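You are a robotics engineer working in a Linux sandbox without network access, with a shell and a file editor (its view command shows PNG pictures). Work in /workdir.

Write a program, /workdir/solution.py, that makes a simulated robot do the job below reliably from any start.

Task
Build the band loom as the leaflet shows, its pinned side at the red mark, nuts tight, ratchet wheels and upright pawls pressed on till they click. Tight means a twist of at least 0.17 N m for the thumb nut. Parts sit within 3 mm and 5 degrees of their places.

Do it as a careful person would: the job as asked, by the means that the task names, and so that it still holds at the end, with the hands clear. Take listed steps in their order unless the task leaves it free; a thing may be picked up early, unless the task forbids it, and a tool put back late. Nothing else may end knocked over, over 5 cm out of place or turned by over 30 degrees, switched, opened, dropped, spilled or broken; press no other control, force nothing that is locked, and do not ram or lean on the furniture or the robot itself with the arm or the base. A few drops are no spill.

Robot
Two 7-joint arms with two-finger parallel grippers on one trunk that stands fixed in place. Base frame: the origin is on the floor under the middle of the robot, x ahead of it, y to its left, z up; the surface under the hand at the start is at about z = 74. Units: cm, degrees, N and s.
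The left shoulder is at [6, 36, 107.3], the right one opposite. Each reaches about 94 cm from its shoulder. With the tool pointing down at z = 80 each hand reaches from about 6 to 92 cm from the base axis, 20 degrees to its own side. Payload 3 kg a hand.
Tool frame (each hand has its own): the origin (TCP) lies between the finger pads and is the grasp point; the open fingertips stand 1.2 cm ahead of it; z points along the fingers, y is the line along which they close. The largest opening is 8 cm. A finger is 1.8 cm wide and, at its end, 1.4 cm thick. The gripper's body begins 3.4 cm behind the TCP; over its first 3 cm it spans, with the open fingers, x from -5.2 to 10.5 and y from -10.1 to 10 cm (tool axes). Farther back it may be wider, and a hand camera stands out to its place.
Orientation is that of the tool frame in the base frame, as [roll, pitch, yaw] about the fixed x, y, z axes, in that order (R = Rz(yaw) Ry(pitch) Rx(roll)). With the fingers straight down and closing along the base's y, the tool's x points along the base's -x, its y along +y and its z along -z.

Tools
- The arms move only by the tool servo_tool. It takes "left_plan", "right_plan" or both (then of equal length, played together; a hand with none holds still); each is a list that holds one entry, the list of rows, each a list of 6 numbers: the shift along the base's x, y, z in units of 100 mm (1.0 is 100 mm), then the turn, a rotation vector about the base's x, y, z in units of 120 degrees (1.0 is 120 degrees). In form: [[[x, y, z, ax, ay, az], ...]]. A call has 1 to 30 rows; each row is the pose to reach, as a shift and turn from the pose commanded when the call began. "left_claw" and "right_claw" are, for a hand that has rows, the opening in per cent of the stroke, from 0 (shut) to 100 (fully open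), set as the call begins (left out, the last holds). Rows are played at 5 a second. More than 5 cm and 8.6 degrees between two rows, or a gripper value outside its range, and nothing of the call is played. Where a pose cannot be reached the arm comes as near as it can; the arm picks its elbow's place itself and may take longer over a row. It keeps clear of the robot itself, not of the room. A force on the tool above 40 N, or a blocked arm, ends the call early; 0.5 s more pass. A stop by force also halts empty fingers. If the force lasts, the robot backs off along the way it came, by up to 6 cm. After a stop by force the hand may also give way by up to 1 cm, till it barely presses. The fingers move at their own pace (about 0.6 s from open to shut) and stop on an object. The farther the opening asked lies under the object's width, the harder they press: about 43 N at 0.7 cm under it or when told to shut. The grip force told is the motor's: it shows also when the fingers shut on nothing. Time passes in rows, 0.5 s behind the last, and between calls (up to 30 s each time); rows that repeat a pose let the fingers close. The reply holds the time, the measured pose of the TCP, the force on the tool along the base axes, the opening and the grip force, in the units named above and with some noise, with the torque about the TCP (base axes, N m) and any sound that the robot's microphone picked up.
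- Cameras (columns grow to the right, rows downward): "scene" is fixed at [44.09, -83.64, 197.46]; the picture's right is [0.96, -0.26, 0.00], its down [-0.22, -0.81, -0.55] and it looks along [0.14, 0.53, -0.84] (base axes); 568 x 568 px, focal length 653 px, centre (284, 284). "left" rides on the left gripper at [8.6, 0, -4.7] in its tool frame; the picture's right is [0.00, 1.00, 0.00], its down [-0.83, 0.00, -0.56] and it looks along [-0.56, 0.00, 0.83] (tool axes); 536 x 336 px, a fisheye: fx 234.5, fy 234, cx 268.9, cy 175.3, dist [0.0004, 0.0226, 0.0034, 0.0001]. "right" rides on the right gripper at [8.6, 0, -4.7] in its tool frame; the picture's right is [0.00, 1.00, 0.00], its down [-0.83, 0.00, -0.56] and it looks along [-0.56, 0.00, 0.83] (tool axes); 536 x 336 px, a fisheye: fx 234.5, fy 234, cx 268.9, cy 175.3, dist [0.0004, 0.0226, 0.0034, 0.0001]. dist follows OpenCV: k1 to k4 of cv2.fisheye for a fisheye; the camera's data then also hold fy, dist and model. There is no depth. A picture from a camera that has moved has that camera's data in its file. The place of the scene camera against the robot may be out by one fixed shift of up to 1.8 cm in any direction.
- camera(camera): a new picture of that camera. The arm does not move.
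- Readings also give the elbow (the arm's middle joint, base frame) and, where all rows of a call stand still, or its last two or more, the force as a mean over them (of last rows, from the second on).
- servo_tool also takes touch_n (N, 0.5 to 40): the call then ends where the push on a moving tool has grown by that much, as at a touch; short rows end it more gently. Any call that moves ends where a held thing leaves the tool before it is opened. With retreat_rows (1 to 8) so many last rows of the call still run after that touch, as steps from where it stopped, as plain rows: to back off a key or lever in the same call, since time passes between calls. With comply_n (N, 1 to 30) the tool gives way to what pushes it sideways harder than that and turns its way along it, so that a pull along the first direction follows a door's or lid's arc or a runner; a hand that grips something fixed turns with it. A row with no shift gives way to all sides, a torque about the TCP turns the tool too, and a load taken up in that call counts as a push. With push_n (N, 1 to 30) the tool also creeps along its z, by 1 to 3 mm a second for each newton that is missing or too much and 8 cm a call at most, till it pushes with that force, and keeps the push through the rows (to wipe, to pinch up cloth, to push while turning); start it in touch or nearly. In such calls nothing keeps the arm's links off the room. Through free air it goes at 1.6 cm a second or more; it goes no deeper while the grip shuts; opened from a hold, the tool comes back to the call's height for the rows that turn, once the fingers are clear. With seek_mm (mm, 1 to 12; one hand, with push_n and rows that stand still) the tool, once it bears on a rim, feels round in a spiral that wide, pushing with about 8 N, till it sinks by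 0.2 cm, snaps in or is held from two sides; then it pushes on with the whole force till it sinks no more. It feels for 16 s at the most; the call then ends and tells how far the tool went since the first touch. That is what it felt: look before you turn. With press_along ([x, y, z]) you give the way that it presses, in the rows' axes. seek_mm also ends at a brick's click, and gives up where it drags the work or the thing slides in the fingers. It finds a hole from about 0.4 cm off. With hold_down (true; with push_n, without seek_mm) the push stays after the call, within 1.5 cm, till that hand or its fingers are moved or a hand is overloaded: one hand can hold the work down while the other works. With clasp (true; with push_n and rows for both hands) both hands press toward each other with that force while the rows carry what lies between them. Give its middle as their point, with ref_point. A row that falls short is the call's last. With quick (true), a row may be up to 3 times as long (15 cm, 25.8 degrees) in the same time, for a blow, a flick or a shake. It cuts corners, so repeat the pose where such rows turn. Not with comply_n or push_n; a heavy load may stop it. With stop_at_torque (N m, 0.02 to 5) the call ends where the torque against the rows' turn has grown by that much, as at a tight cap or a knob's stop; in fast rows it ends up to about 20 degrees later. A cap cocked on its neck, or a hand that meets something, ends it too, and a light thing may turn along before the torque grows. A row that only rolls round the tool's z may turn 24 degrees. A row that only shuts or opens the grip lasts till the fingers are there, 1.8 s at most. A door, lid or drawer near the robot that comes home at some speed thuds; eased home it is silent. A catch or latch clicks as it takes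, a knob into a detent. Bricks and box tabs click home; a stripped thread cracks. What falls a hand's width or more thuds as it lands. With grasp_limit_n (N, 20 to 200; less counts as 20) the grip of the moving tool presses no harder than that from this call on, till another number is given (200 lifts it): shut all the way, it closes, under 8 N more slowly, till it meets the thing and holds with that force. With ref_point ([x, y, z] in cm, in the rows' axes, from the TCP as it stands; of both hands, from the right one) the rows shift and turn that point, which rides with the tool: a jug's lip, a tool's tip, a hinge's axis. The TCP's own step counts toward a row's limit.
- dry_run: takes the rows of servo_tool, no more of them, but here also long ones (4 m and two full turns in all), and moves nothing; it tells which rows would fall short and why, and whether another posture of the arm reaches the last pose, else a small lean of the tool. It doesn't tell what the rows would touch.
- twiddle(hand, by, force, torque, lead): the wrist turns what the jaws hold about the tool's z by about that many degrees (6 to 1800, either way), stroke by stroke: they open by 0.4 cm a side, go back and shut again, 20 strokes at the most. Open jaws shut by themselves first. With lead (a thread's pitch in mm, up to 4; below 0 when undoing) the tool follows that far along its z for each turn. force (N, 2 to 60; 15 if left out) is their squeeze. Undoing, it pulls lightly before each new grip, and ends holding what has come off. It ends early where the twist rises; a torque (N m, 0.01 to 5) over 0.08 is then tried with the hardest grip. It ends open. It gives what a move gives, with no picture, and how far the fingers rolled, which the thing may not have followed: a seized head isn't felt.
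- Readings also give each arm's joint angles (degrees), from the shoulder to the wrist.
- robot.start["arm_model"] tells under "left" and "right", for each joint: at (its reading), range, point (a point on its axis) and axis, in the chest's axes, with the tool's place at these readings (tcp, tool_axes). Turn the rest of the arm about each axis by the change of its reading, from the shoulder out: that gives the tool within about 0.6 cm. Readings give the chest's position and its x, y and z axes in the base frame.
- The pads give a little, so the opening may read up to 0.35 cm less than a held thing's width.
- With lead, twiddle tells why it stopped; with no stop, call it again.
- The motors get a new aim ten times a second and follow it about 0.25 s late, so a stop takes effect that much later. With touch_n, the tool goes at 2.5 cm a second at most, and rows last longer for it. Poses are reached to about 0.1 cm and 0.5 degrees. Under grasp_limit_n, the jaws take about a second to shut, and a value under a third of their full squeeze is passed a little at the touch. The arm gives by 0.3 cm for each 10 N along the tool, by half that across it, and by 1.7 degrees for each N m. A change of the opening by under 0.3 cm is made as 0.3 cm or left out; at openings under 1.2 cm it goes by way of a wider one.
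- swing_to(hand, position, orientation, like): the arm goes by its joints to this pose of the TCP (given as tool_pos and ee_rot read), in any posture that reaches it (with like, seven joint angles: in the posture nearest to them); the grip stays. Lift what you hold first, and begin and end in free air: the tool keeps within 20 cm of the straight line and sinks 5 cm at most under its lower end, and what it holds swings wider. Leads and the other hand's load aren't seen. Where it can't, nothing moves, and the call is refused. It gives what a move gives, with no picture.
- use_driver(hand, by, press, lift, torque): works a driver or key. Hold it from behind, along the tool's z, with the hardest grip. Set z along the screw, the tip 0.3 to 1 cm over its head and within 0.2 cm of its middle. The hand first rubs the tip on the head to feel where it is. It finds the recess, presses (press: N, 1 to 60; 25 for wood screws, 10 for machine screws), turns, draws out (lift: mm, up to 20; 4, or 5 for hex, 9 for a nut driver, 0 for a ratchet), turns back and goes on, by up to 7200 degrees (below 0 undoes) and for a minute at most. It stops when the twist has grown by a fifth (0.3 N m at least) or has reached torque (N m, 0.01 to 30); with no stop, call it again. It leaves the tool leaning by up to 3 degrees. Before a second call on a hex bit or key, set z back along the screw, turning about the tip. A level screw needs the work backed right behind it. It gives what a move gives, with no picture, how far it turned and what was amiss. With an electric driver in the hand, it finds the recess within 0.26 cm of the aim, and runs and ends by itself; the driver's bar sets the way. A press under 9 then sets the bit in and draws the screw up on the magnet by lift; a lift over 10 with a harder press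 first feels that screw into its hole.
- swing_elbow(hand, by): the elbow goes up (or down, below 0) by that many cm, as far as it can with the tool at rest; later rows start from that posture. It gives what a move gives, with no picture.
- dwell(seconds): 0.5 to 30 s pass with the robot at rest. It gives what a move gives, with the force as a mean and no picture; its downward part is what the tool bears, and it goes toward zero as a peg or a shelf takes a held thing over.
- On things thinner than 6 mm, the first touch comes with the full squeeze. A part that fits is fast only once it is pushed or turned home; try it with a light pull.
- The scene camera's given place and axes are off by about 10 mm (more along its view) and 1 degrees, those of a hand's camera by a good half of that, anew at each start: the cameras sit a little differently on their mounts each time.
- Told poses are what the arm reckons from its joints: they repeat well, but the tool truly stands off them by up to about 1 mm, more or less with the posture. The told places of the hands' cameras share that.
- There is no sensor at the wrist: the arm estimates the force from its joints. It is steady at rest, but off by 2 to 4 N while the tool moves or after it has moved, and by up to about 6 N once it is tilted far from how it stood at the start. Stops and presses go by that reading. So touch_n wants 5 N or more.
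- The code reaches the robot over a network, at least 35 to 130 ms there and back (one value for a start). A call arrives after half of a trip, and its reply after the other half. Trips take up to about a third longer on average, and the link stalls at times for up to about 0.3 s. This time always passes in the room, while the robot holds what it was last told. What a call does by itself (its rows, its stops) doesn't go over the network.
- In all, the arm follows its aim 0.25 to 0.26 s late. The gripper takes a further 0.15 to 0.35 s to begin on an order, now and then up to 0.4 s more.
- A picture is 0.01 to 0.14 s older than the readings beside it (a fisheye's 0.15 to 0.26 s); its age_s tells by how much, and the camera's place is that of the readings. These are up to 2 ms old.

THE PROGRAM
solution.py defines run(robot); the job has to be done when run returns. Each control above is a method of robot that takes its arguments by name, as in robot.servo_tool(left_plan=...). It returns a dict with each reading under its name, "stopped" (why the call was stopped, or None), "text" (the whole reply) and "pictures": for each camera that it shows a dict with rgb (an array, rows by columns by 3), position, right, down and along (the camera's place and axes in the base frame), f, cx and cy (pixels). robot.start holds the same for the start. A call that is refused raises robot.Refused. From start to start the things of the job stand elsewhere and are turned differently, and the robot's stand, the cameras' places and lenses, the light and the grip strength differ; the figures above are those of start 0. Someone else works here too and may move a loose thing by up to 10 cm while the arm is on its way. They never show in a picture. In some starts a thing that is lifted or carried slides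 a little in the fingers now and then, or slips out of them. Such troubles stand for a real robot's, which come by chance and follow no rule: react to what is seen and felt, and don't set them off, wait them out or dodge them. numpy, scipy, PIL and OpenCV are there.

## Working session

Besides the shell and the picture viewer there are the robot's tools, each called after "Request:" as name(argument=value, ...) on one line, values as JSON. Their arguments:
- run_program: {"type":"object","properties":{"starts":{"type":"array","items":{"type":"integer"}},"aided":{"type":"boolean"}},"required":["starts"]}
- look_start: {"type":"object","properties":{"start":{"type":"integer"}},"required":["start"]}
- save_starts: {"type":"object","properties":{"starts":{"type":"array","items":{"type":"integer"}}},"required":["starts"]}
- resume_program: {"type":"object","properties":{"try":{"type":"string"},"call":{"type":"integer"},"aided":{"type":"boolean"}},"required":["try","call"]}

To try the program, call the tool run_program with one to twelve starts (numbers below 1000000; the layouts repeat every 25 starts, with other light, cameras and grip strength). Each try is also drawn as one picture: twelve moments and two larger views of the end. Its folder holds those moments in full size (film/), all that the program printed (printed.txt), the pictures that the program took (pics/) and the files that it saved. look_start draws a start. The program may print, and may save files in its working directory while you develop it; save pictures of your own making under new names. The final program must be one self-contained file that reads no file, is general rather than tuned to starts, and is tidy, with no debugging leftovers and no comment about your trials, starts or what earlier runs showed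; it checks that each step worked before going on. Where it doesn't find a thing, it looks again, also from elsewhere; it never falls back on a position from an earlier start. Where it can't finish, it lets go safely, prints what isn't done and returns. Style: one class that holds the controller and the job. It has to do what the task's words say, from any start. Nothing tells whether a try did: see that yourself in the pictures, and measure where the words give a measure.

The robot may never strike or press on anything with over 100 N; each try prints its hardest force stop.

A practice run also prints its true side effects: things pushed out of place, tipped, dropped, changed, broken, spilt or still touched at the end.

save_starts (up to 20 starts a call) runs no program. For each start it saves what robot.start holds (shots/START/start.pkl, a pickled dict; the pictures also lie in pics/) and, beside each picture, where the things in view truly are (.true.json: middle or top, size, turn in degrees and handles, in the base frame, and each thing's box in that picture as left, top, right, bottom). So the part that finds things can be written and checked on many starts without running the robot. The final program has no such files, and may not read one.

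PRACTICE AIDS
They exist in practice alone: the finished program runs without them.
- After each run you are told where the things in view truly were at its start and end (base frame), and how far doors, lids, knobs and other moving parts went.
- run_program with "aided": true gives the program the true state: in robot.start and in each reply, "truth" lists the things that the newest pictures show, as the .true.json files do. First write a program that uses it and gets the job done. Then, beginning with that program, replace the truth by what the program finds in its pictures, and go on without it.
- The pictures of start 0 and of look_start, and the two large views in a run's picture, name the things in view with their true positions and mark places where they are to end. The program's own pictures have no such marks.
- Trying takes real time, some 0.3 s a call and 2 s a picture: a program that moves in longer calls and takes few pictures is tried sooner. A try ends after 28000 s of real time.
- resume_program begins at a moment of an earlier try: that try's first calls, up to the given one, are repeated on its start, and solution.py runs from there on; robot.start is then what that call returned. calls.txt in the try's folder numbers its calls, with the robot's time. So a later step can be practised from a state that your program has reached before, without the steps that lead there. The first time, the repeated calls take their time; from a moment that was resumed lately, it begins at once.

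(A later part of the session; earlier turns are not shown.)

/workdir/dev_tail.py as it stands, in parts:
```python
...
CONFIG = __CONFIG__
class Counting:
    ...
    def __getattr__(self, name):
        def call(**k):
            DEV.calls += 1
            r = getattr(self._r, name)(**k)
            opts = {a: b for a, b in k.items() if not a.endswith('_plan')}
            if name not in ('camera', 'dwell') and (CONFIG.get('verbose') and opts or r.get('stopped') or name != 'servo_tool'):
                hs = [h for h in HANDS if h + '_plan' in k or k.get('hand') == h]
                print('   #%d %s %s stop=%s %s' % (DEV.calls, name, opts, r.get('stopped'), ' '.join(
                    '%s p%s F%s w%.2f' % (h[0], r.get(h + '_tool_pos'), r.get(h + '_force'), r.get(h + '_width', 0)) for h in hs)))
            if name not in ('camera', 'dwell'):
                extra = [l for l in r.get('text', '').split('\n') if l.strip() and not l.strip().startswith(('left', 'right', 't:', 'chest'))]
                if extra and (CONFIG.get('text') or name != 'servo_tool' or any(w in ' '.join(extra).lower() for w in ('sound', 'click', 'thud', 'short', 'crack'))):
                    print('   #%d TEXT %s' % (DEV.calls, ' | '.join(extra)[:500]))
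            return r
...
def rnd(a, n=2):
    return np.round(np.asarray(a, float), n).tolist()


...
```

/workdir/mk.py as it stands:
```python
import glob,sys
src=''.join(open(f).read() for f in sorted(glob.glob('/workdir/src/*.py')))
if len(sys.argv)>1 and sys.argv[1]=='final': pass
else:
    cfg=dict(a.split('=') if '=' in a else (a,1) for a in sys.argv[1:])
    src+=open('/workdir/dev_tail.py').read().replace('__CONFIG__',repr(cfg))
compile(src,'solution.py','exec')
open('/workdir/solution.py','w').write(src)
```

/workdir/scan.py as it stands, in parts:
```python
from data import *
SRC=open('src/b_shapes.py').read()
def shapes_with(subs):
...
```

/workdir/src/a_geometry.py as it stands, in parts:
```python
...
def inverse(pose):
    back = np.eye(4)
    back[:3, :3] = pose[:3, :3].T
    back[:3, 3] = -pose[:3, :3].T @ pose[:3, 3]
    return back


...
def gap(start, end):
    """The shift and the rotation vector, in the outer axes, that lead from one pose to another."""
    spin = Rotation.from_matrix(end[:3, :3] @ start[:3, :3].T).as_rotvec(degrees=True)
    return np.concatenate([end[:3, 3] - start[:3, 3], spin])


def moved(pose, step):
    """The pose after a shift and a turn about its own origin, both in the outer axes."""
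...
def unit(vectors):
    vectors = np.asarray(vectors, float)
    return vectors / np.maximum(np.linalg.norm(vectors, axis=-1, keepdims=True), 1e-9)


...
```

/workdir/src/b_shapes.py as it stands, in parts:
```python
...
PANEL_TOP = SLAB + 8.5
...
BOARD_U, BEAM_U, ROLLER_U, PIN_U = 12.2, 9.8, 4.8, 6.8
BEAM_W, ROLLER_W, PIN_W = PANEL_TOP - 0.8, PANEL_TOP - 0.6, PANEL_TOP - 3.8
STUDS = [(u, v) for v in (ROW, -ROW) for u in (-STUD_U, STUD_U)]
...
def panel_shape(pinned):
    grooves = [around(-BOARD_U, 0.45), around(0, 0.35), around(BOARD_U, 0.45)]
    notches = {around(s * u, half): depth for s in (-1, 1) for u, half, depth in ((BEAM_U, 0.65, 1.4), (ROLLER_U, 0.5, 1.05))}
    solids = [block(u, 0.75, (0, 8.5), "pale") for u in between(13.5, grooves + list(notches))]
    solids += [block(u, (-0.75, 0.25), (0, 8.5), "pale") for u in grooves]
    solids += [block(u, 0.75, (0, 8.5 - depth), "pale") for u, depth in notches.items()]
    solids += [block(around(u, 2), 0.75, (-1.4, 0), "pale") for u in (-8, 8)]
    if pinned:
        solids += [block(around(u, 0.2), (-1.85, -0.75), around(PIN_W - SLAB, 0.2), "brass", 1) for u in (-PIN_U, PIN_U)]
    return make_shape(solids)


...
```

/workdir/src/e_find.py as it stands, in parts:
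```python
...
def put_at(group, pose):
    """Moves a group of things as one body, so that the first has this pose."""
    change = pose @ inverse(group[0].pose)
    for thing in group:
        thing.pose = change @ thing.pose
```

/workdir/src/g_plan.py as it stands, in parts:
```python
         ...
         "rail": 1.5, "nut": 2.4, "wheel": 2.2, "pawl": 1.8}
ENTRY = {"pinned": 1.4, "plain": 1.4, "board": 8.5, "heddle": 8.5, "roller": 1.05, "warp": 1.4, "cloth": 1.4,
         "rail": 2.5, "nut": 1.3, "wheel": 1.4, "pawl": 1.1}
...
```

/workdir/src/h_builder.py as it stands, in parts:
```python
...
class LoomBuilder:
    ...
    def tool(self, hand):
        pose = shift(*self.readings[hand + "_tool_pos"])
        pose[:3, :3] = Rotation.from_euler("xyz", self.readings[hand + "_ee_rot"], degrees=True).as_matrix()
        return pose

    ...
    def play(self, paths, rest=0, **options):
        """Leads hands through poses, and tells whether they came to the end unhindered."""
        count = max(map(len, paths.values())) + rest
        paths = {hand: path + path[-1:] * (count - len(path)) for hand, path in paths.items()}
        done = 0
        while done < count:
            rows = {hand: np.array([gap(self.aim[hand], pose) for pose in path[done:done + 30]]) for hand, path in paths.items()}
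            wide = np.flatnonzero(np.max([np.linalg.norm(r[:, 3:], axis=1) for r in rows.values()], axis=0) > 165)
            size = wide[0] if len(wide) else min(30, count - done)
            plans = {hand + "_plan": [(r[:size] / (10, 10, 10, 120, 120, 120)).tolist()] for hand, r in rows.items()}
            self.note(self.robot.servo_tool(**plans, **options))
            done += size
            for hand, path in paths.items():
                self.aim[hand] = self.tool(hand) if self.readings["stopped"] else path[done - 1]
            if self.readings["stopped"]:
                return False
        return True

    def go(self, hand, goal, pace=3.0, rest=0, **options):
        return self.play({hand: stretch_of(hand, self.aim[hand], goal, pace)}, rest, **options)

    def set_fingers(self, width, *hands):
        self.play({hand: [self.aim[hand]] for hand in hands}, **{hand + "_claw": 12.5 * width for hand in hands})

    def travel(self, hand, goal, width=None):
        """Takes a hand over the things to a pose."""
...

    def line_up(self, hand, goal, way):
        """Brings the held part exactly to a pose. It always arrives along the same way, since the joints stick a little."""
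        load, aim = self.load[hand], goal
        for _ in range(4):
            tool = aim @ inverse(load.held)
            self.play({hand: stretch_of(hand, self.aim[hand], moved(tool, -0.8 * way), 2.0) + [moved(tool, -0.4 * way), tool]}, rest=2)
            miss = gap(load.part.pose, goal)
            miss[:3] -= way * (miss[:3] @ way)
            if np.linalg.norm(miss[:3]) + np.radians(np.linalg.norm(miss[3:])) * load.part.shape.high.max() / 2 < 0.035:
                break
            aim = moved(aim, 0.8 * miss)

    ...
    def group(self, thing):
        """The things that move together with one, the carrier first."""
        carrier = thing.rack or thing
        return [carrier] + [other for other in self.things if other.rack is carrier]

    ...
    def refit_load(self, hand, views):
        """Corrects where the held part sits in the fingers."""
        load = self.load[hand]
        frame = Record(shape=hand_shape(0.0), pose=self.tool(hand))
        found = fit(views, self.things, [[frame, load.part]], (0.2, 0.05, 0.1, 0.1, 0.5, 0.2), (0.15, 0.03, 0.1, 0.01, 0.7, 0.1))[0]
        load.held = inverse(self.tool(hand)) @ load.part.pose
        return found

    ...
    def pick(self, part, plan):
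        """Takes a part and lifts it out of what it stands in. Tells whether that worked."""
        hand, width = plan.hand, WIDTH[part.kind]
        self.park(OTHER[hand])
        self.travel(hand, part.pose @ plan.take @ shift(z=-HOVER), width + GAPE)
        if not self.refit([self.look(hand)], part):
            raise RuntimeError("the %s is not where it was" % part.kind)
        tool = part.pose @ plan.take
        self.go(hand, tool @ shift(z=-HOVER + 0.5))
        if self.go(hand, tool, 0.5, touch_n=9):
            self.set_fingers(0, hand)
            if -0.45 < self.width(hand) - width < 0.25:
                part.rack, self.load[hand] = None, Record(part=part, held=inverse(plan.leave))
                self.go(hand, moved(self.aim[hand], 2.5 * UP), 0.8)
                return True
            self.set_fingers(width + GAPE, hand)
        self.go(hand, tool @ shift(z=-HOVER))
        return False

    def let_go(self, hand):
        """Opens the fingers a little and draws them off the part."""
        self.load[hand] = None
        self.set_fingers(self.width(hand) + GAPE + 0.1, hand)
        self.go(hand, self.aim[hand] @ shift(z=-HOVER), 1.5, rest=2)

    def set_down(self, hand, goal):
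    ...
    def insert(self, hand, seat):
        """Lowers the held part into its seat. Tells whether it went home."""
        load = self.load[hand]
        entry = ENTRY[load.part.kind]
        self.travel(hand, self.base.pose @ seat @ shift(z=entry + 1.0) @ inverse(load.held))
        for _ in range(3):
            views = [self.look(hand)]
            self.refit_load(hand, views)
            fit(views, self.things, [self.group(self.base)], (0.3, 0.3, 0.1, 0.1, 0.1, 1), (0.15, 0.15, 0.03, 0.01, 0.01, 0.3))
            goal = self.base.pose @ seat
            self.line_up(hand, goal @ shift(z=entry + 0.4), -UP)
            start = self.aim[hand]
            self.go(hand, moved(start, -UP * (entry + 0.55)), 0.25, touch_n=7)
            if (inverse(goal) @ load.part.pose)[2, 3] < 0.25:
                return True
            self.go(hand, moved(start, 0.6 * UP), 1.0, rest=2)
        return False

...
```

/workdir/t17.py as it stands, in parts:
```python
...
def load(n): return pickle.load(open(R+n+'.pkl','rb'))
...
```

```bash
cd /workdir && python3 - <<'E'
s=open('src/e_find.py').read()
s=s.replace('''    change = pose @ inverse(group[0].pose)
    for thing in group:
        thing.pose = change @ thing.pose''','''    change = pose @ np.linalg.inv(group[0].pose)
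    for thing in group:
        thing.pose = change @ thing.pose''')
open('src/e_find.py','w').write(s)
s=open('src/b_shapes.py').read()
s=s.replace('(BEAM_U, 0.65, 1.4), (ROLLER_U, 0.5, 1.05)','(BEAM_U, 0.65, 1.3), (ROLLER_U, 0.5, 0.95)').replace('PANEL_TOP - 0.8, PANEL_TOP - 0.6, PANEL_TOP - 3.8','PANEL_TOP - 0.7, PANEL_TOP - 0.5, PANEL_TOP - 3.9').replace('(-1.85, -0.75)','(-1.75, -0.75)')
open('src/b_shapes.py','w').write(s)
s=open('src/g_plan.py').read()
s=s.replace('"roller": 1.05, "warp": 1.4, "cloth": 1.4,','"roller": 0.95, "warp": 1.3, "cloth": 1.3,')
open('src/g_plan.py','w').write(s)
s=open('src/h_builder.py').read()
s=s.replace('''            done += size
            for hand, path in paths.items():
                self.aim[hand] = self.tool(hand) if self.readings["stopped"] else path[done - 1]
            if self.readings["stopped"]:
                return False
        return True
''','''            done += size
            stopped = self.readings["stopped"]
            for hand, path in paths.items():
                if not stopped and "push_n" not in options:
                    self.aim[hand] = path[done - 1]
                elif "touch_n" in options and "on the row's line" in stopped:
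                    way = unit(gap(self.aim[hand], path[done - 1])[:3])
                    self.aim[hand] = moved(self.aim[hand], way * (gap(self.aim[hand], self.tool(hand))[:3] @ way))
                else:
                    self.aim[hand] = self.tool(hand)
            if stopped:
                return False
        return True
''')
s=s.replace('''                part.rack, self.load[hand] = None, Record(part=part, held=inverse(plan.leave))
''','''                off = gap(inverse(plan.take), inverse(self.tool(hand)) @ part.pose) * (1, 0, 1, 0, 1, 0)
                part.rack, self.load[hand] = None, Record(part=part, held=moved(inverse(plan.leave), off))
''')
s=s.replace("(0.2, 0.05, 0.1, 0.1, 0.5, 0.2), (0.15, 0.03, 0.1, 0.01, 0.7, 0.1))[0]","(0.08, 0.03, 0.05, 0.1, 0.2, 0.2), (0.08, 0.02, 0.05, 0.01, 0.2, 0.1))[0]")
s=s.replace('''            miss[:3] -= way * (miss[:3] @ way)
            if np.linalg.norm(miss[:3]) + np.radians(np.linalg.norm(miss[3:])) * load.part.shape.high.max() / 2 < 0.035:
                break
''','''            if np.linalg.norm(np.cross(miss[:3], way)) < 0.04 and np.linalg.norm(miss[3:]) < 0.3 and abs(miss[:3] @ way) < 0.15:
                break
''').replace("        load, aim = self.load[hand], goal\n        for _ in range(4):","        load, aim = self.load[hand], goal\n        for _ in range(3):")
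s=s.replace('''            if (inverse(goal) @ load.part.pose)[2, 3] < 0.25:
                return True
''','''            if (inverse(goal) @ load.part.pose)[2, 3] > 0.3:
                self.play({hand: [self.aim[hand]] * 3}, seek_mm=3, push_n=8, press_along=[0, 0, -1])
            if (inverse(goal) @ load.part.pose)[2, 3] < 0.3:
                return True
''')
open('src/h_builder.py','w').write(s)
s=open('dev_tail.py').read()
s=s.replace("r.get('stopped'), ' '.join(","(r.get('stopped') or '-')[:CONFIG.get('text') and 400 or 70], ' '.join(")
s=s.replace("if extra and (CONFIG.get('text') or name != 'servo_tool' or","if extra and (CONFIG.get('text') or name != 'servo_tool' or 'push_n' in k or")
s=s.replace('''    def line_up(''','''    def let_go(self, hand):
        p = self.load[hand].part
        print('   let go %s at %s' % (p.kind, rnd((inverse(self.base.pose) @ p.pose)[:3, 3])))
        super().let_go(hand)

    def line_up(''')
open('dev_tail.py','w').write(s)
E
python3 mk.py save until=11
```

```text
(no output)
```

Request:
run_program(starts=[0])

```text
start 0: the program ran to its end; ended at 631 s after 299 calls; force stops 0; side effects: none; picture: runs/012_start0/film.png
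truly, at the start (base frame, cm): loom base middle [72.5, -10.0, 80.5], turned -90.0 degrees; pinned side panel middle [72.3, 11.2, 79.3], turned -1.0 degrees; plain side panel middle [72.4, 17.8, 79.3], turned 179.0 degrees; end board middle [77.9, 38.6, 76.9], turned -91.0 degrees; end board middle [77.8, 33.9, 76.9], turned -91.0 degrees; rigid heddle middle [77.7, 28.9, 82.2], turned -91.0 degrees; warp beam middle [70.6, -32.0, 76.9], turned -98.0 degrees; guide roller middle [69.6, -44.0, 76.9], turned -98.0 degrees; top rail middle [54.9, -3.0, 74.6], turned -89.0 degrees; cloth beam middle [69.8, -38.0, 76.9], turned -98.0 degrees; guide roller middle [68.9, -49.0, 76.9], turned -98.0 degrees; top rail middle [61.4, -9.1, 74.6], turned -86.0 degrees; ratchet wheel middle [86.9, -21.6, 75.1], turned -8.0 degrees; pawl middle [56.0, 25.8, 74.6], turned 6.0 degrees; ratchet wheel middle [88.0, -45.1, 75.1], turned -48.0 degrees; pawl middle [67.1, 33.0, 74.6], turned -54.0 degrees
truly, at the end (base frame, cm): loom base middle [59.5, -9.8, 80.5], turned -90.0 degrees; pinned side panel middle [54.2, -9.9, 79.5], turned -90.0 degrees; plain side panel middle [64.3, -9.8, 79.5], turned 90.0 degrees; end board middle [59.5, -22.1, 78.5], turned 90.0 degrees; rigid heddle middle [59.6, -9.8, 83.8], turned -90.0 degrees; warp beam middle [58.8, 0.0, 83.7], turned -90.0 degrees; guide roller middle [59.4, -14.6, 83.9], turned -90.0 degrees; top rail middle [54.8, -9.9, 85.1], turned -90.0 degrees; cloth beam middle [58.9, -19.7, 83.7], turned -90.0 degrees; guide roller middle [59.4, -5.1, 83.9], turned -90.0 degrees; top rail middle [64.2, -9.9, 85.1], turned -90.0 degrees; ratchet wheel middle [86.9, -21.6, 75.1], turned -8.0 degrees; pawl middle [56.0, 25.8,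 74.6], turned 6.0 degrees; ratchet wheel middle [88.0, -45.1, 75.1], turned -48.0 degrees; pawl middle [67.1, 33.0, 74.6], turned -54.0 degrees; thumb nut middle [59.8, -35.5, 74.6], turned -125.0 degrees
o_tool {'touch_n': 7} stop=stopped in row 8 (left hand): the force on the tool changed by as much l p[64.43, -13.15, 87.62] F[0.4, 0.6, 1.2] w1.43
   #272 servo_tool {'seek_mm': 3, 'push_n': 8, 'press_along': [0, 0, -1]} stop=stopped in row 3 (left hand): it sank and bears again, or is held from l p[64.39, -13.12, 85.85] F[-3.0, 1.2, 2.0] w1.43
   #272 TEXT the left tool went since the first touch: [-0.1, 0.08, -0.54] | stopped in row 3 (left hand): it sank and bears again, or is held from two sides; the commanded pose is now the measured one
   let go rail at [0.0, 4.62, 10.25]
== 10: call 274 t=578 cpu=93
   seat rail
   pick rail left at [76.0, 53.0, 75.5] z[0.0, -0.0, -1.0] cost 2.0 -> [55.0, -10.1, 84.5]
   #277 fit44 rail share 0.91 n164 step [0.03, 0.03, -0.01, 0.0, -0.0, -0.03]
   #277 colour rail 0.84 n217
   #285 fit45 held rail share 0.27 n27 step [0.0, -0.08, 0.0, -0.01, 0.48, -0.09]
   #285 fit46 base share 0.78 n373 step [-0.09, -0.12, 0.01, -0.03, 0.06, 0.59]
   #288 lined up in 3: miss [-0.006, -0.003, -0.061, -0.213, 0.006, 0.266]
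   #289 servo_tool {'touch_n': 7} stop=stopped in row 9 (left hand): the force on the tool changed by as much l p[55.05, -12.97, 87.45] F[-2.2, 0.2, 4.1] w1.43
   #290 servo_tool {'seek_mm': 3, 'push_n': 8, 'press_along': [0, 0, -1]} stop=stopped in row 3 (left hand): it sank and bears again, or is held from l p[54.93, -12.98, 86.62] F[0.7, -0.9, 1.8] w1.43
   #290 TEXT the left tool went since the first touch: [-0.09, -0.01, -0.81] | stopped in row 3 (left hand): it sank and bears again, or is held from two sides; the commanded pose is now the measured one
   #293 fit47 held rail share 0.51 n49 step [-0.03, 0.07, 0.01, -0.01, -0.12, -0.11]
   #293 fit48 base share 0.75 n321 step [-0.11, -0.02, -0.14, -0.05, -0.01, -0.13]
   #295 lined up in 2: miss [0.018, 0.0, -0.036, -0.198, -0.137, -0.173]
   #296 servo_tool {'touch_n': 7} stop=stopped in row 9 (left hand): the force on the tool changed by as much l p[54.87, -12.98, 87.41] F[0.6, -0.4, 1.6] w1.43
   #297 servo_tool {'seek_mm': 3, 'push_n': 8, 'press_along': [0, 0, -1]} stop=stopped in row 3 (left hand): it sank and bears again, or is held from l p[54.72, -12.96, 85.74] F[-1.1, 0.2, 2.5] w1.43
   #297 TEXT the left tool went since the first touch: [-0.16, 0.02, -1.16] | stopped in row 3 (left hand): it sank and bears again, or is held from two sides; the commanded pose is now the measured one
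   let go rail at [0.01, -4.96, 10.27]
== 11: call 299 t=631 cpu=97
```

```bash
cd /workdir && ls && wc -l src/* dev_tail.py mk.py && cat mk.py dev_tail.py
```

```text
ba.py
data.py
dev.py
dev_tail.py
e1.py
e2.py
e3.py
e4.py
e5.py
geo.py
he0.pkl
ik.py
m1.pkl
m2.pkl
mk.py
mont.py
mount0.pkl
old
ortho.py
pics
rect.py
runs
s1.py
scan.py
scenes.pkl
shots
solution.py
src
start0
t1.py
t10.py
t11.py
t12.py
t13.py
t14.py
t15.py
t16.py
t17.py
t18.py
t19.py
t2.py
t20.py
t21.py
t3.py
t4.py
t5.py
t6.py
t7.py
t8.py
t9.py
tab.py
v
xlib.py
   87 src/a_geometry.py
  247 src/b_shapes.py
   52 src/c_camera.py
  153 src/d_fit.py
  156 src/e_find.py
   48 src/f_arms.py
  212 src/g_plan.py
  300 src/h_builder.py
  135 dev_tail.py
    8 mk.py
 1398 total
import glob,sys
src=''.join(open(f).read() for f in sorted(glob.glob('/workdir/src/*.py')))
if len(sys.argv)>1 and sys.argv[1]=='final': pass
else:
    cfg=dict(a.split('=') if '=' in a else (a,1) for a in sys.argv[1:])
    src+=open('/workdir/dev_tail.py').read().replace('__CONFIG__',repr(cfg))
compile(src,'solution.py','exec')
open('/workdir/solution.py','w').write(src)


# ======== development harness
import pickle, time, os, traceback
DEV = Record(calls=0, t0=time.process_time(), n=0)
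CONFIG = __CONFIG__


class Counting:
    def __init__(self, robot):
        self._r, self.start, self.Refused = robot, robot.start, robot.Refused

    def __getattr__(self, name):
        def call(**k):
            DEV.calls += 1
            r = getattr(self._r, name)(**k)
            opts = {a: b for a, b in k.items() if not a.endswith('_plan')}
            if name not in ('camera', 'dwell') and (CONFIG.get('verbose') and opts or r.get('stopped') or name != 'servo_tool'):
                hs = [h for h in HANDS if h + '_plan' in k or k.get('hand') == h]
                print('   #%d %s %s stop=%s %s' % (DEV.calls, name, opts, (r.get('stopped') or '-')[:CONFIG.get('text') and 400 or 70], ' '.join(
                    '%s p%s F%s w%.2f' % (h[0], r.get(h + '_tool_pos'), r.get(h + '_force'), r.get(h + '_width', 0)) for h in hs)))
            if name not in ('camera', 'dwell'):
                extra = [l for l in r.get('text', '').split('\n') if l.strip() and not l.strip().startswith(('left', 'right', 't:', 'chest'))]
                if extra and (CONFIG.get('text') or name != 'servo_tool' or 'push_n' in k or any(w in ' '.join(extra).lower() for w in ('sound', 'click', 'thud', 'short', 'crack'))):
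                    print('   #%d TEXT %s' % (DEV.calls, ' | '.join(extra)[:500]))
            return r
        return call


def rnd(a, n=2):
    return np.round(np.asarray(a, float), n).tolist()


def draw(view, things, which, name):
    im = cv2.resize(np.ascontiguousarray(view.rgb[:, :, ::-1]), None, fx=2, fy=2, interpolation=cv2.INTER_CUBIC)
    for w in which:
        t = trace(view, things, w, w.pose)
        if t is not None:
            f, c = nearest_edge(t.change, np.zeros(len(t.weight)), 2.0)
            for p, ff, cc in zip(t.pixels, f, c):
                cv2.circle(im, tuple(np.rint(((p + .5) * 2 - .5) * 16).astype(int)), 10, (0, 255, 0) if abs(ff) < .8 and cc > .3 else (255, 0, 255), -1, cv2.LINE_AA, 4)
    cv2.imwrite(name, im)


_fit, _colour_share = fit, colour_share


def fit(views, things, groups, spread, rough=None, mounts=()):
    before = [g[0].pose.copy() for g in groups]
    if len(views) < 5 and CONFIG.get('save'):
        for v in views:
            v.__dict__.pop('tints', None)
        pickle.dump((views, things, groups, spread, rough), open('fit_%03d_%d.pkl' % (DEV.calls, DEV.n), 'wb'))
    out = _fit(views, things, groups, spread, rough, mounts)
    if len(views) < 5:
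        for g, b, o in zip(groups, before, out):
            print('   #%d fit%d %s share %.2f n%.0f step %s' % (DEV.calls, DEV.n, getattr(g[0], 'kind', None) or 'held ' + g[-1].kind, o.share, o.support, rnd(gap(np.eye(4), inverse(b) @ g[0].pose))))
        if CONFIG.get('save'):
            for i, v in enumerate(views):
                draw(v, things, [t for g in groups for t in g], 'fit_%03d_%d_%d.jpg' % (DEV.calls, DEV.n, i))
        DEV.n += 1
    return out


def colour_share(views, things, thing):
    out = _colour_share(views, things, thing)
    print('   #%d colour %s %.2f n%d' % (DEV.calls, thing.kind, *out))
    return out


class Dev(LoomBuilder):
    def save(self, tag):
        state = {k: v for k, v in self.__dict__.items() if k != 'robot'}
        state['readings'] = {k: v for k, v in self.readings.items() if k != 'pictures'}
        pickle.dump((state, DEV.calls), open('ck_%s.pkl' % tag, 'wb'))
        print('== %s: call %d t=%.0f cpu=%.0f' % (tag, DEV.calls, self.readings['t'], time.process_time() - DEV.t0))
        if CONFIG.get('until') == tag:
            raise SystemExit

    def survey(self):
        if not self.things:
            super().survey()

    def prepare_site(self):
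        if not hasattr(self, 'sited'):
            self.save('site')
            super().prepare_site()
            self.sited = 0

    def assemble(self, kind, seat):
        k = [i for i, (_, s) in enumerate(SEATS) if s is seat][0]
        if k >= self.sited:
            self.save('%02d' % k)
            print('   seat', kind)
            super().assemble(kind, seat)
            self.sited = k + 1

    def pick(self, part, plan):
        t = part.pose @ plan.take
        print('   pick %s %s at %s z%s cost %.1f -> %s' % (part.kind, plan.hand, rnd(t[:3, 3], 1), rnd(t[:3, 2]), plan.cost, rnd(plan.goal[:3, 3], 1)))
        return super().pick(part, plan)

    def let_go(self, hand):
        p = self.load[hand].part
        print('   let go %s at %s' % (p.kind, rnd((inverse(self.base.pose) @ p.pose)[:3, 3])))
        super().let_go(hand)

    def line_up(self, hand, goal, way):
        n = DEV.calls
        super().line_up(hand, goal, way)
        print('   #%d lined up in %d: miss %s' % (DEV.calls, DEV.calls - n, rnd(gap(self.load[hand].part.pose, goal), 3)))


def run(robot):
    robot = Counting(robot)
    if CONFIG.get('from'):
        b = Dev.__new__(Dev)
        state, DEV.calls = pickle.load(open('/workdir/runs/' + CONFIG['from'], 'rb'))
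        b.__dict__.update(state)
        b.robot = robot
        for t in b.things:
            t.shape = SHAPES[t.kind]
    else:
        b = Dev(robot)
    try:
        if CONFIG.get('script'):
            exec(open('/workdir/' + CONFIG['script']).read(), globals() | {'b': b})
        else:
            b.build()
        b.save('end')
    except SystemExit:
        pass
    except Exception:
        traceback.print_exc(limit=-4, file=__import__('sys').stdout)
        b.save('fail')
```

```bash
cd /workdir && cat src/a_geometry.py src/b_shapes.py
```

```text
"""Builds the band loom of the leaflet with a two-armed robot.

Lengths are cm, forces N, angles degrees. A pose is a 4 x 4 matrix. The loom's frame lies on the
table under the middle of the base: u runs along it, v across it away from the red mark, w up.
"""
from functools import lru_cache
from itertools import islice
from types import SimpleNamespace as Record

import cv2
import numpy as np
from scipy.spatial import cKDTree
from scipy.spatial.transform import Rotation

HANDS = ("left", "right")
OTHER = {"left": "right", "right": "left"}
TABLE = 74.0
UP = np.array([0.0, 0.0, 1.0])


# ---------------------------------------------------------------- poses

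def shift(x=0.0, y=0.0, z=0.0):
    pose = np.eye(4)
    pose[:3, 3] = x, y, z
    return pose


def turn(x=0.0, y=0.0, z=0.0):
    """The pose of a rotation vector."""
    pose = np.eye(4)
    pose[:3, :3] = cv2.Rodrigues(np.radians([float(x), float(y), float(z)]))[0]
    return pose


def nudge(step):
    """The pose of a shift and a rotation vector, given as six numbers."""
    return shift(*step[:3]) @ turn(*step[3:6])


def inverse(pose):
    back = np.eye(4)
    back[:3, :3] = pose[:3, :3].T
    back[:3, 3] = -pose[:3, :3].T @ pose[:3, 3]
    return back


def carry(pose, points):
    return np.asarray(points, float) @ pose[:3, :3].T + pose[:3, 3]


def gap(start, end):
    """The shift and the rotation vector, in the outer axes, that lead from one pose to another."""
    spin = Rotation.from_matrix(end[:3, :3] @ start[:3, :3].T).as_rotvec(degrees=True)
    return np.concatenate([end[:3, 3] - start[:3, 3], spin])


def moved(pose, step):
    """The pose after a shift and a turn about its own origin, both in the outer axes."""
    out = pose.copy()
    out[:3, 3] += step[:3]
    if len(step) > 3:
        out[:3, :3] = turn(*step[3:])[:3, :3] @ pose[:3, :3]
    return out


def heading(pose):
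    return np.degrees(np.arctan2(pose[1, 0], pose[0, 0]))


def wrap(angle, period=360.0):
    return (angle + period / 2) % period - period / 2


def unit(vectors):
    vectors = np.asarray(vectors, float)
    return vectors / np.maximum(np.linalg.norm(vectors, axis=-1, keepdims=True), 1e-9)


def lying(x, y, yaw, z=TABLE):
    return shift(x, y, z) @ turn(z=yaw)


def pointing_down(point, yaw=0.0, lean=0.0):
    """A tool pose. At yaw 0 its camera is on the robot's side; a lean tips the fingers away from the camera."""
    return shift(*point) @ turn(z=yaw) @ turn(y=180 - lean)


# ---------------------------------------------------------------- shapes

def block(u, v, w, stuff, axis=-1):
    """A box or, with an axis, the cylinder that fills it. A single number is a half width."""
    spans = [(-s, s) if np.isscalar(s) else sorted(s) for s in (u, v, w)]
    return np.array([s[0] for s in spans]), np.array([s[1] for s in spans]), axis, stuff


def around(middle, half):
    return middle - half, middle + half


def between(end, cuts):
    """The stretches of -end .. end that lie between the cuts."""
    marks = [-end] + [m for cut in sorted(cuts) for m in cut] + [end]
    return list(zip(marks[::2], marks[1::2]))


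def depth_in(shape, points):
    """How far points lie outside each solid of a shape (below 0: inside); points by solids."""
    off = points[:, None, :] - shape.middle
    out = np.abs(off) - shape.half
    for k in np.flatnonzero(shape.axis >= 0):
        a, b = (shape.axis[k] + 1) % 3, (shape.axis[k] + 2) % 3
        out[:, k, a] = np.hypot(off[:, k, a], off[:, k, b]) - shape.half[k, a]
        out[:, k, b] = -9.0
    return np.linalg.norm(np.maximum(out, 0), axis=2) + np.minimum(out.max(axis=2), 0)


def ray_hits(shape, start, way, grow=0.0):
    """Where rays enter each solid of a shape, in lengths of their way (inf: a miss); rays by solids."""
    way = np.where(np.abs(way) < 1e-9, 1e-9, way)
    half = shape.half + grow
    near = np.empty((len(way), len(half)))
    far = np.empty_like(near)
    for a in range(3):
        centre = (shape.middle[:, a] - start[..., a, None]) / way[:, a, None]
        width = half[:, a] / np.abs(way[:, a, None])
        near = centre - width if a == 0 else np.maximum(near, centre - width)
        far = centre + width if a == 0 else np.minimum(far, centre + width)
    for k in np.flatnonzero(shape.axis >= 0):
        ab = [(shape.axis[k] + 1) % 3, (shape.axis[k] + 2) % 3]
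        flat, off = way[:, ab], shape.middle[k, ab] - start[..., ab]
        square = (flat ** 2).sum(1)
        centre = (flat * off).sum(1) / square
        room = half[k, ab[0]] ** 2 - (off ** 2).sum(-1) + centre ** 2 * square
        width = np.sqrt(np.maximum(room, 0) / square)
        near[:, k] = np.where(room > 0, np.maximum(near[:, k], centre - width), np.inf)
        far[:, k] = np.minimum(far[:, k], centre + width)
    return np.where((near < far) & (far > 0), near, np.inf)


def steps(low, high, pitch):
    count = max(1, int(round((high - low) / pitch)))
    return low + (np.arange(count) + 0.5) * (high - low) / count


def rim(middle, radius, axis, side, pitch, sign=1, arc=(0, 360)):
    """Edge samples round a circle: point, tangent and the outward normals of the two faces that meet there."""
    a, b, c = np.eye(3)[[(axis + 1) % 3, (axis + 2) % 3, axis]]
    angle = steps(*np.radians(arc), min(pitch / radius, 0.5))[:, None]
    out = np.cos(angle) * a + np.sin(angle) * b
    return np.stack([middle + radius * out, np.cross(c, out), sign * out, np.tile(side * c, (len(out), 1))], 1)


def line(start, end, first, second, pitch):
    """Edge samples along a straight edge, in the form that rim gives."""
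    start, end = np.array(start, float), np.array(end, float)
    share = steps(0, 1, pitch / np.linalg.norm(end - start))[:, None]
    rest = [np.tile(unit(v), (len(share), 1)) for v in (end - start, first, second)]
    return np.stack([start + share * (end - start)] + rest, 1)


def skin(shape):
    """Points spread over the faces of a shape's solids, for collision checks."""
    found = []
    for middle, half, axis in zip(shape.middle, shape.half, shape.axis):
        marks = [np.linspace(-1, 1, int(2 * h / 0.9) + 2 + 2 * (axis not in (-1, a))) for a, h in enumerate(half)]
        points = np.stack(np.meshgrid(*marks), -1).reshape(-1, 3)
        points = points[np.abs(points).max(1) == 1]
        if axis >= 0:
            flat = points * (np.arange(3) != axis)
            points += flat * (np.abs(flat).max(1) / np.maximum(np.linalg.norm(flat, axis=1), 1e-9) - 1)[:, None]
        found.append(middle + points * half)
    return np.concatenate(found)


def make_shape(solids, extra=(), pitch=0.2, plain=()):
    """Joins solids to a shape and samples its edges. Solids listed in plain only fill space."""
    low, high, axis, stuff = (np.array(column) for column in zip(*solids))
    shape = Record(middle=(low + high) / 2, half=(high - low) / 2, axis=axis, stuff=stuff, pitch=pitch,
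                   low=low.min(0), high=high.max(0))
    shape.round = [k for k in np.flatnonzero(axis >= 0) if k not in plain]
    edges = list(extra)
    for k in set(range(len(solids))) - set(plain):
        if axis[k] >= 0:
            found = [rim(shape.middle[k] + side * shape.half[k] * np.eye(3)[axis[k]],
                         shape.half[k, (axis[k] + 1) % 3], axis[k], side, pitch) for side in (-1, 1)]
        else:
            found = []
            for a in range(3):
                along, b, c = np.eye(3)[[a, (a + 1) % 3, (a + 2) % 3]]
                for first, second in ((b, c), (b, -c), (-b, c), (-b, -c)):
                    corner = shape.middle[k] + shape.half[k] * (first + second)
                    found.append(line(corner - shape.half[k] * along, corner + shape.half[k] * along,
                                      first, second, pitch))
        found = np.concatenate(found)
        covered = sum(depth_in(shape, found[:, 0] + 0.004 * (i * found[:, 2] + j * found[:, 3])).min(1) < 0
                      for i, j in ((1, 1), (1, -1), (-1, 1)))
        edges.append(found[covered == 0])
    shape.edges = np.concatenate(edges) if edges else np.zeros((0, 4, 3))
    shape.skin = skin(shape)
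    return shape


SLAB, ROW, STUD_U, STUD_TOP = 2.0, 4.75, 15.0, 13.0
PANEL_TOP = SLAB + 8.5
RAIL_TOP = PANEL_TOP + 1.2
BOARD_U, BEAM_U, ROLLER_U, PIN_U = 12.2, 9.8, 4.8, 6.8
BEAM_W, ROLLER_W, PIN_W = PANEL_TOP - 0.7, PANEL_TOP - 0.5, PANEL_TOP - 3.9
STUDS = [(u, v) for v in (ROW, -ROW) for u in (-STUD_U, STUD_U)]


def base_shape():
    rows, holes = [around(v, 0.8) for v in (-ROW, ROW)], [around(u, 2.05) for u in (-8, 8)]
    solids = [block(16.5, v, (0.2, SLAB), "brown") for v in between(7, rows)]
    solids += [block(u, v, (0.2, SLAB), "brown") for u in between(16.5, holes) for v in rows]
    solids += [block(5, (-7.03, -6.02), (0.2, SLAB + 0.03), "red")]
    for u, v in STUDS:
        solids += [block(around(u, 0.28), around(v, 0.28), (SLAB, STUD_TOP - 1.3), "dull", 2),
                   block(around(u, 0.26), around(v, 0.26), (STUD_TOP - 1.3, STUD_TOP), "steel", 2)]
    return make_shape(solids, pitch=0.3)


def panel_shape(pinned):
    grooves = [around(-BOARD_U, 0.45), around(0, 0.35), around(BOARD_U, 0.45)]
    notches = {around(s * u, half): depth for s in (-1, 1) for u, half, depth in ((BEAM_U, 0.65, 1.3), (ROLLER_U, 0.5, 0.95))}
    solids = [block(u, 0.75, (0, 8.5), "pale") for u in between(13.5, grooves + list(notches))]
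    solids += [block(u, (-0.75, 0.25), (0, 8.5), "pale") for u in grooves]
    solids += [block(u, 0.75, (0, 8.5 - depth), "pale") for u, depth in notches.items()]
    solids += [block(around(u, 2), 0.75, (-1.4, 0), "pale") for u in (-8, 8)]
    if pinned:
        solids += [block(around(u, 0.2), (-1.75, -0.75), around(PIN_W - SLAB, 0.2), "brass", 1) for u in (-PIN_U, PIN_U)]
    return make_shape(solids)


def heddle_shape():
    solids = [block(0.3, 4.45, (0, 8.3), "teal"), block(0.3, 3.85, (8.3, 14.1), "teal"),
              block(0.3, 2.2, (14.1, 14.9), "teal"), block(0.3, 0.8, (14.9, 15.5), "teal")]
    extra = []
    for u in (-0.3, 0.3):
        for side in (-1, 1):
            extra += [line((u, side * 3.85, 8.5), (u, side * 3.85, 13.8), (u, 0, 0), (0, side, 0), 0.2),
                      line((u, side * 3.5, 14.35), (u, side * 1.0, 15.4), (u, 0, 0), (0, side * 0.42, 1), 0.2)]
    return make_shape(solids, extra, plain=(1, 2, 3))


def beam_shape(radius, bands):
    solids = [block(radius, v, radius, stuff, 1) for v, stuff in bands]
    solids += [block(radius - 0.1, 3.9, radius - 0.1, "pale", 1), block(0.6, 5.5, 0.6, "pale", 1),
               block(0.3, (-7.0, -5.5), 0.3, "steel", 1)]
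    return make_shape(solids)


def rail_shape():
    holes = [rim(np.array([u, 0, w]), 0.38, 2, side, 0.15, -1) for u in (-STUD_U, STUD_U) for w, side in ((0, -1), (1.2, 1))]
    return make_shape([block(16.2, 0.75, (0, 1.2), "brown")], holes)


def nut_shape():
    holes = [rim(np.array([0, 0, w]), 0.33, 2, side, 0.12, -1) for w, side in ((0, -1), (1.2, 1))]
    return make_shape([block(1.2, 1.2, (0.3, 1.2), "brass", 2), block(0.7, 0.7, (0, 0.3), "brass", 2)], holes, 0.12, plain=(1,))


def wheel_shape():
    return make_shape([block(2.3, 2.3, (0, 0.8), "black", 2), block(1.1, 1.1, (0.8, 2.3), "black", 2)], pitch=0.15)


def pawl_shape():
    wide, narrow, length = 0.9, 0.45, 3.2
    slope = np.degrees(np.arcsin((wide - narrow) / length))
    solids = [block(around(length * s, wide + (narrow - wide) * s), wide + (narrow - wide) * s, (0, 1.2), "red", 2)
              for s in np.linspace(0, 1, 8)]
    extra = []
    for w, side in ((0, -1), (1.2, 1)):
        extra += [rim(np.array([0, 0, w]), wide, 2, side, 0.12, arc=(90 - slope, 270 + slope)),
                  rim(np.array([length, 0, w]), narrow, 2, side, 0.12, arc=(slope - 90, 90 - slope)),
                  rim(np.array([0, 0, w]), 0.25, 2, side, 0.12, -1)]
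        for s in (-1, 1):
            out = np.array([np.sin(np.radians(slope)), s * np.cos(np.radians(slope)), 0])
            extra.append(line((0, 0, w) + wide * out, (length, 0, w) + narrow * out, out, (0, 0, side), 0.12))
    shape = make_shape(solids, extra, 0.12, plain=range(8))
    shape.round = [0, 7]
    return shape


def cradle_shape():
    notches = [around(u, half) for u, half in ((-8.3, 0.73), (-2.3, 0.73), (3.7, 0.56), (8.7, 0.56))]
    solids = [block(10.7, 5.5, (0.2, 0.4), "grey")]
    for v in (around(-ROW, 0.75), around(ROW, 0.75)):
        solids += [block(10.7, v, (0.4, 2.4), "grey")] + [block(u, v, (2.4, 3.4), "grey") for u in between(10.7, notches)]
    return make_shape(solids, pitch=0.3)


def make_shapes():
    stripes = zip(np.linspace(-3, 3, 8), np.linspace(-3, 3, 8)[1:], "red pale red blue red pale red".split())
    return {"base": base_shape(), "pinned": panel_shape(True), "plain": panel_shape(False),
            "board": make_shape([block(0.4, 4.45, (0, 5), "orange")]), "heddle": heddle_shape(),
            "roller": make_shape([block(0.7, 3.9, 0.7, "orange", 1), block(0.45, 5.5, 0.45, "orange", 1)]),
            "warp": beam_shape(1.9, [((a, b), stuff) for a, b, stuff in stripes]),
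            "cloth": beam_shape(1.5, [(3.0, "blue")]), "rail": rail_shape(), "nut": nut_shape(),
            "wheel": wheel_shape(), "pawl": pawl_shape(), "cradle": cradle_shape(),
            "panel rack": make_shape([block(11, 5.5, (0.2, 1.6), "grey")], pitch=0.3),
            "board rack": make_shape([block(6.25, 5.25, (0.2, 2.2), "grey")], pitch=0.3)}


SHAPES = make_shapes()


@lru_cache
def hand_shape(width):
    """The gripper in its tool frame, with the fingers this far apart; the first six solids are the fingers."""
    solids = []
    for side in (-1, 1):
        inner = side * width / 2
        solids += [block(0.9, (inner, inner + side * 1.45), (-0.7, 1.2), "hand"),
                   block(1.0, (inner + side * 0.6, inner + side * 2.2), (-2.0, -0.7), "hand"),
                   block(1.1, (inner + side * 0.6, inner + side * 2.7), (-3.4, -2.0), "hand")]
    solids += [block(2.0, 10.1, (-4.6, -3.4), "hand"), block(2.5, 10.3, (-6.5, -4.6), "hand"),
               block(3.2, 10.3, (-11.5, -6.5), "hand"), block((-5.3, -2.0), 1.7, (-8.4, -4.3), "hand"),
               block((7.2, 11.2), 1.7, (-8.4, -4.4), "hand"), block((2.5, 7.2), 0.8, (-10.0, -6.5), "hand"),
               block(4.6, (-4.6, 9.6), (-17.0, -11.5), "hand"), block(5.5, 5.5, (-27.0, -17.0), "hand", 2)]
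    return make_shape(solids, plain=range(len(solids)))


@lru_cache
def finger_shade(width):
    """What the hand's own camera sees of the hand, with the clear edges of the fingertips."""
    solids, edges = [block(2.2, 10.1, (-6.0, -3.2), "hand")], []
    for side in (-1, 1):
        pad, back, outer = (side * (width / 2 + thick) for thick in (0.0, 0.91, 1.4))
        solids += [block(0.88, (pad, outer), (-0.8, 0.88), "hand"),
                   block(1.1, (pad + side * 0.4, pad + side * 2.7), (-3.4, -0.7), "hand")]
        edges += [line((0.88, y, -0.45), (0.88, y, 0.75), (1, 0, 0), (0, side, 0), 0.12) for y in (back, outer)]
        edges += [line((0.88, pad + side * 0.15, 0.88), (0.88, outer - side * 0.1, 0.88), (1, 0, 0), (0, 0, 1), 0.12)]
    return make_shape(solids, edges, 0.12, plain=range(len(solids)))
```

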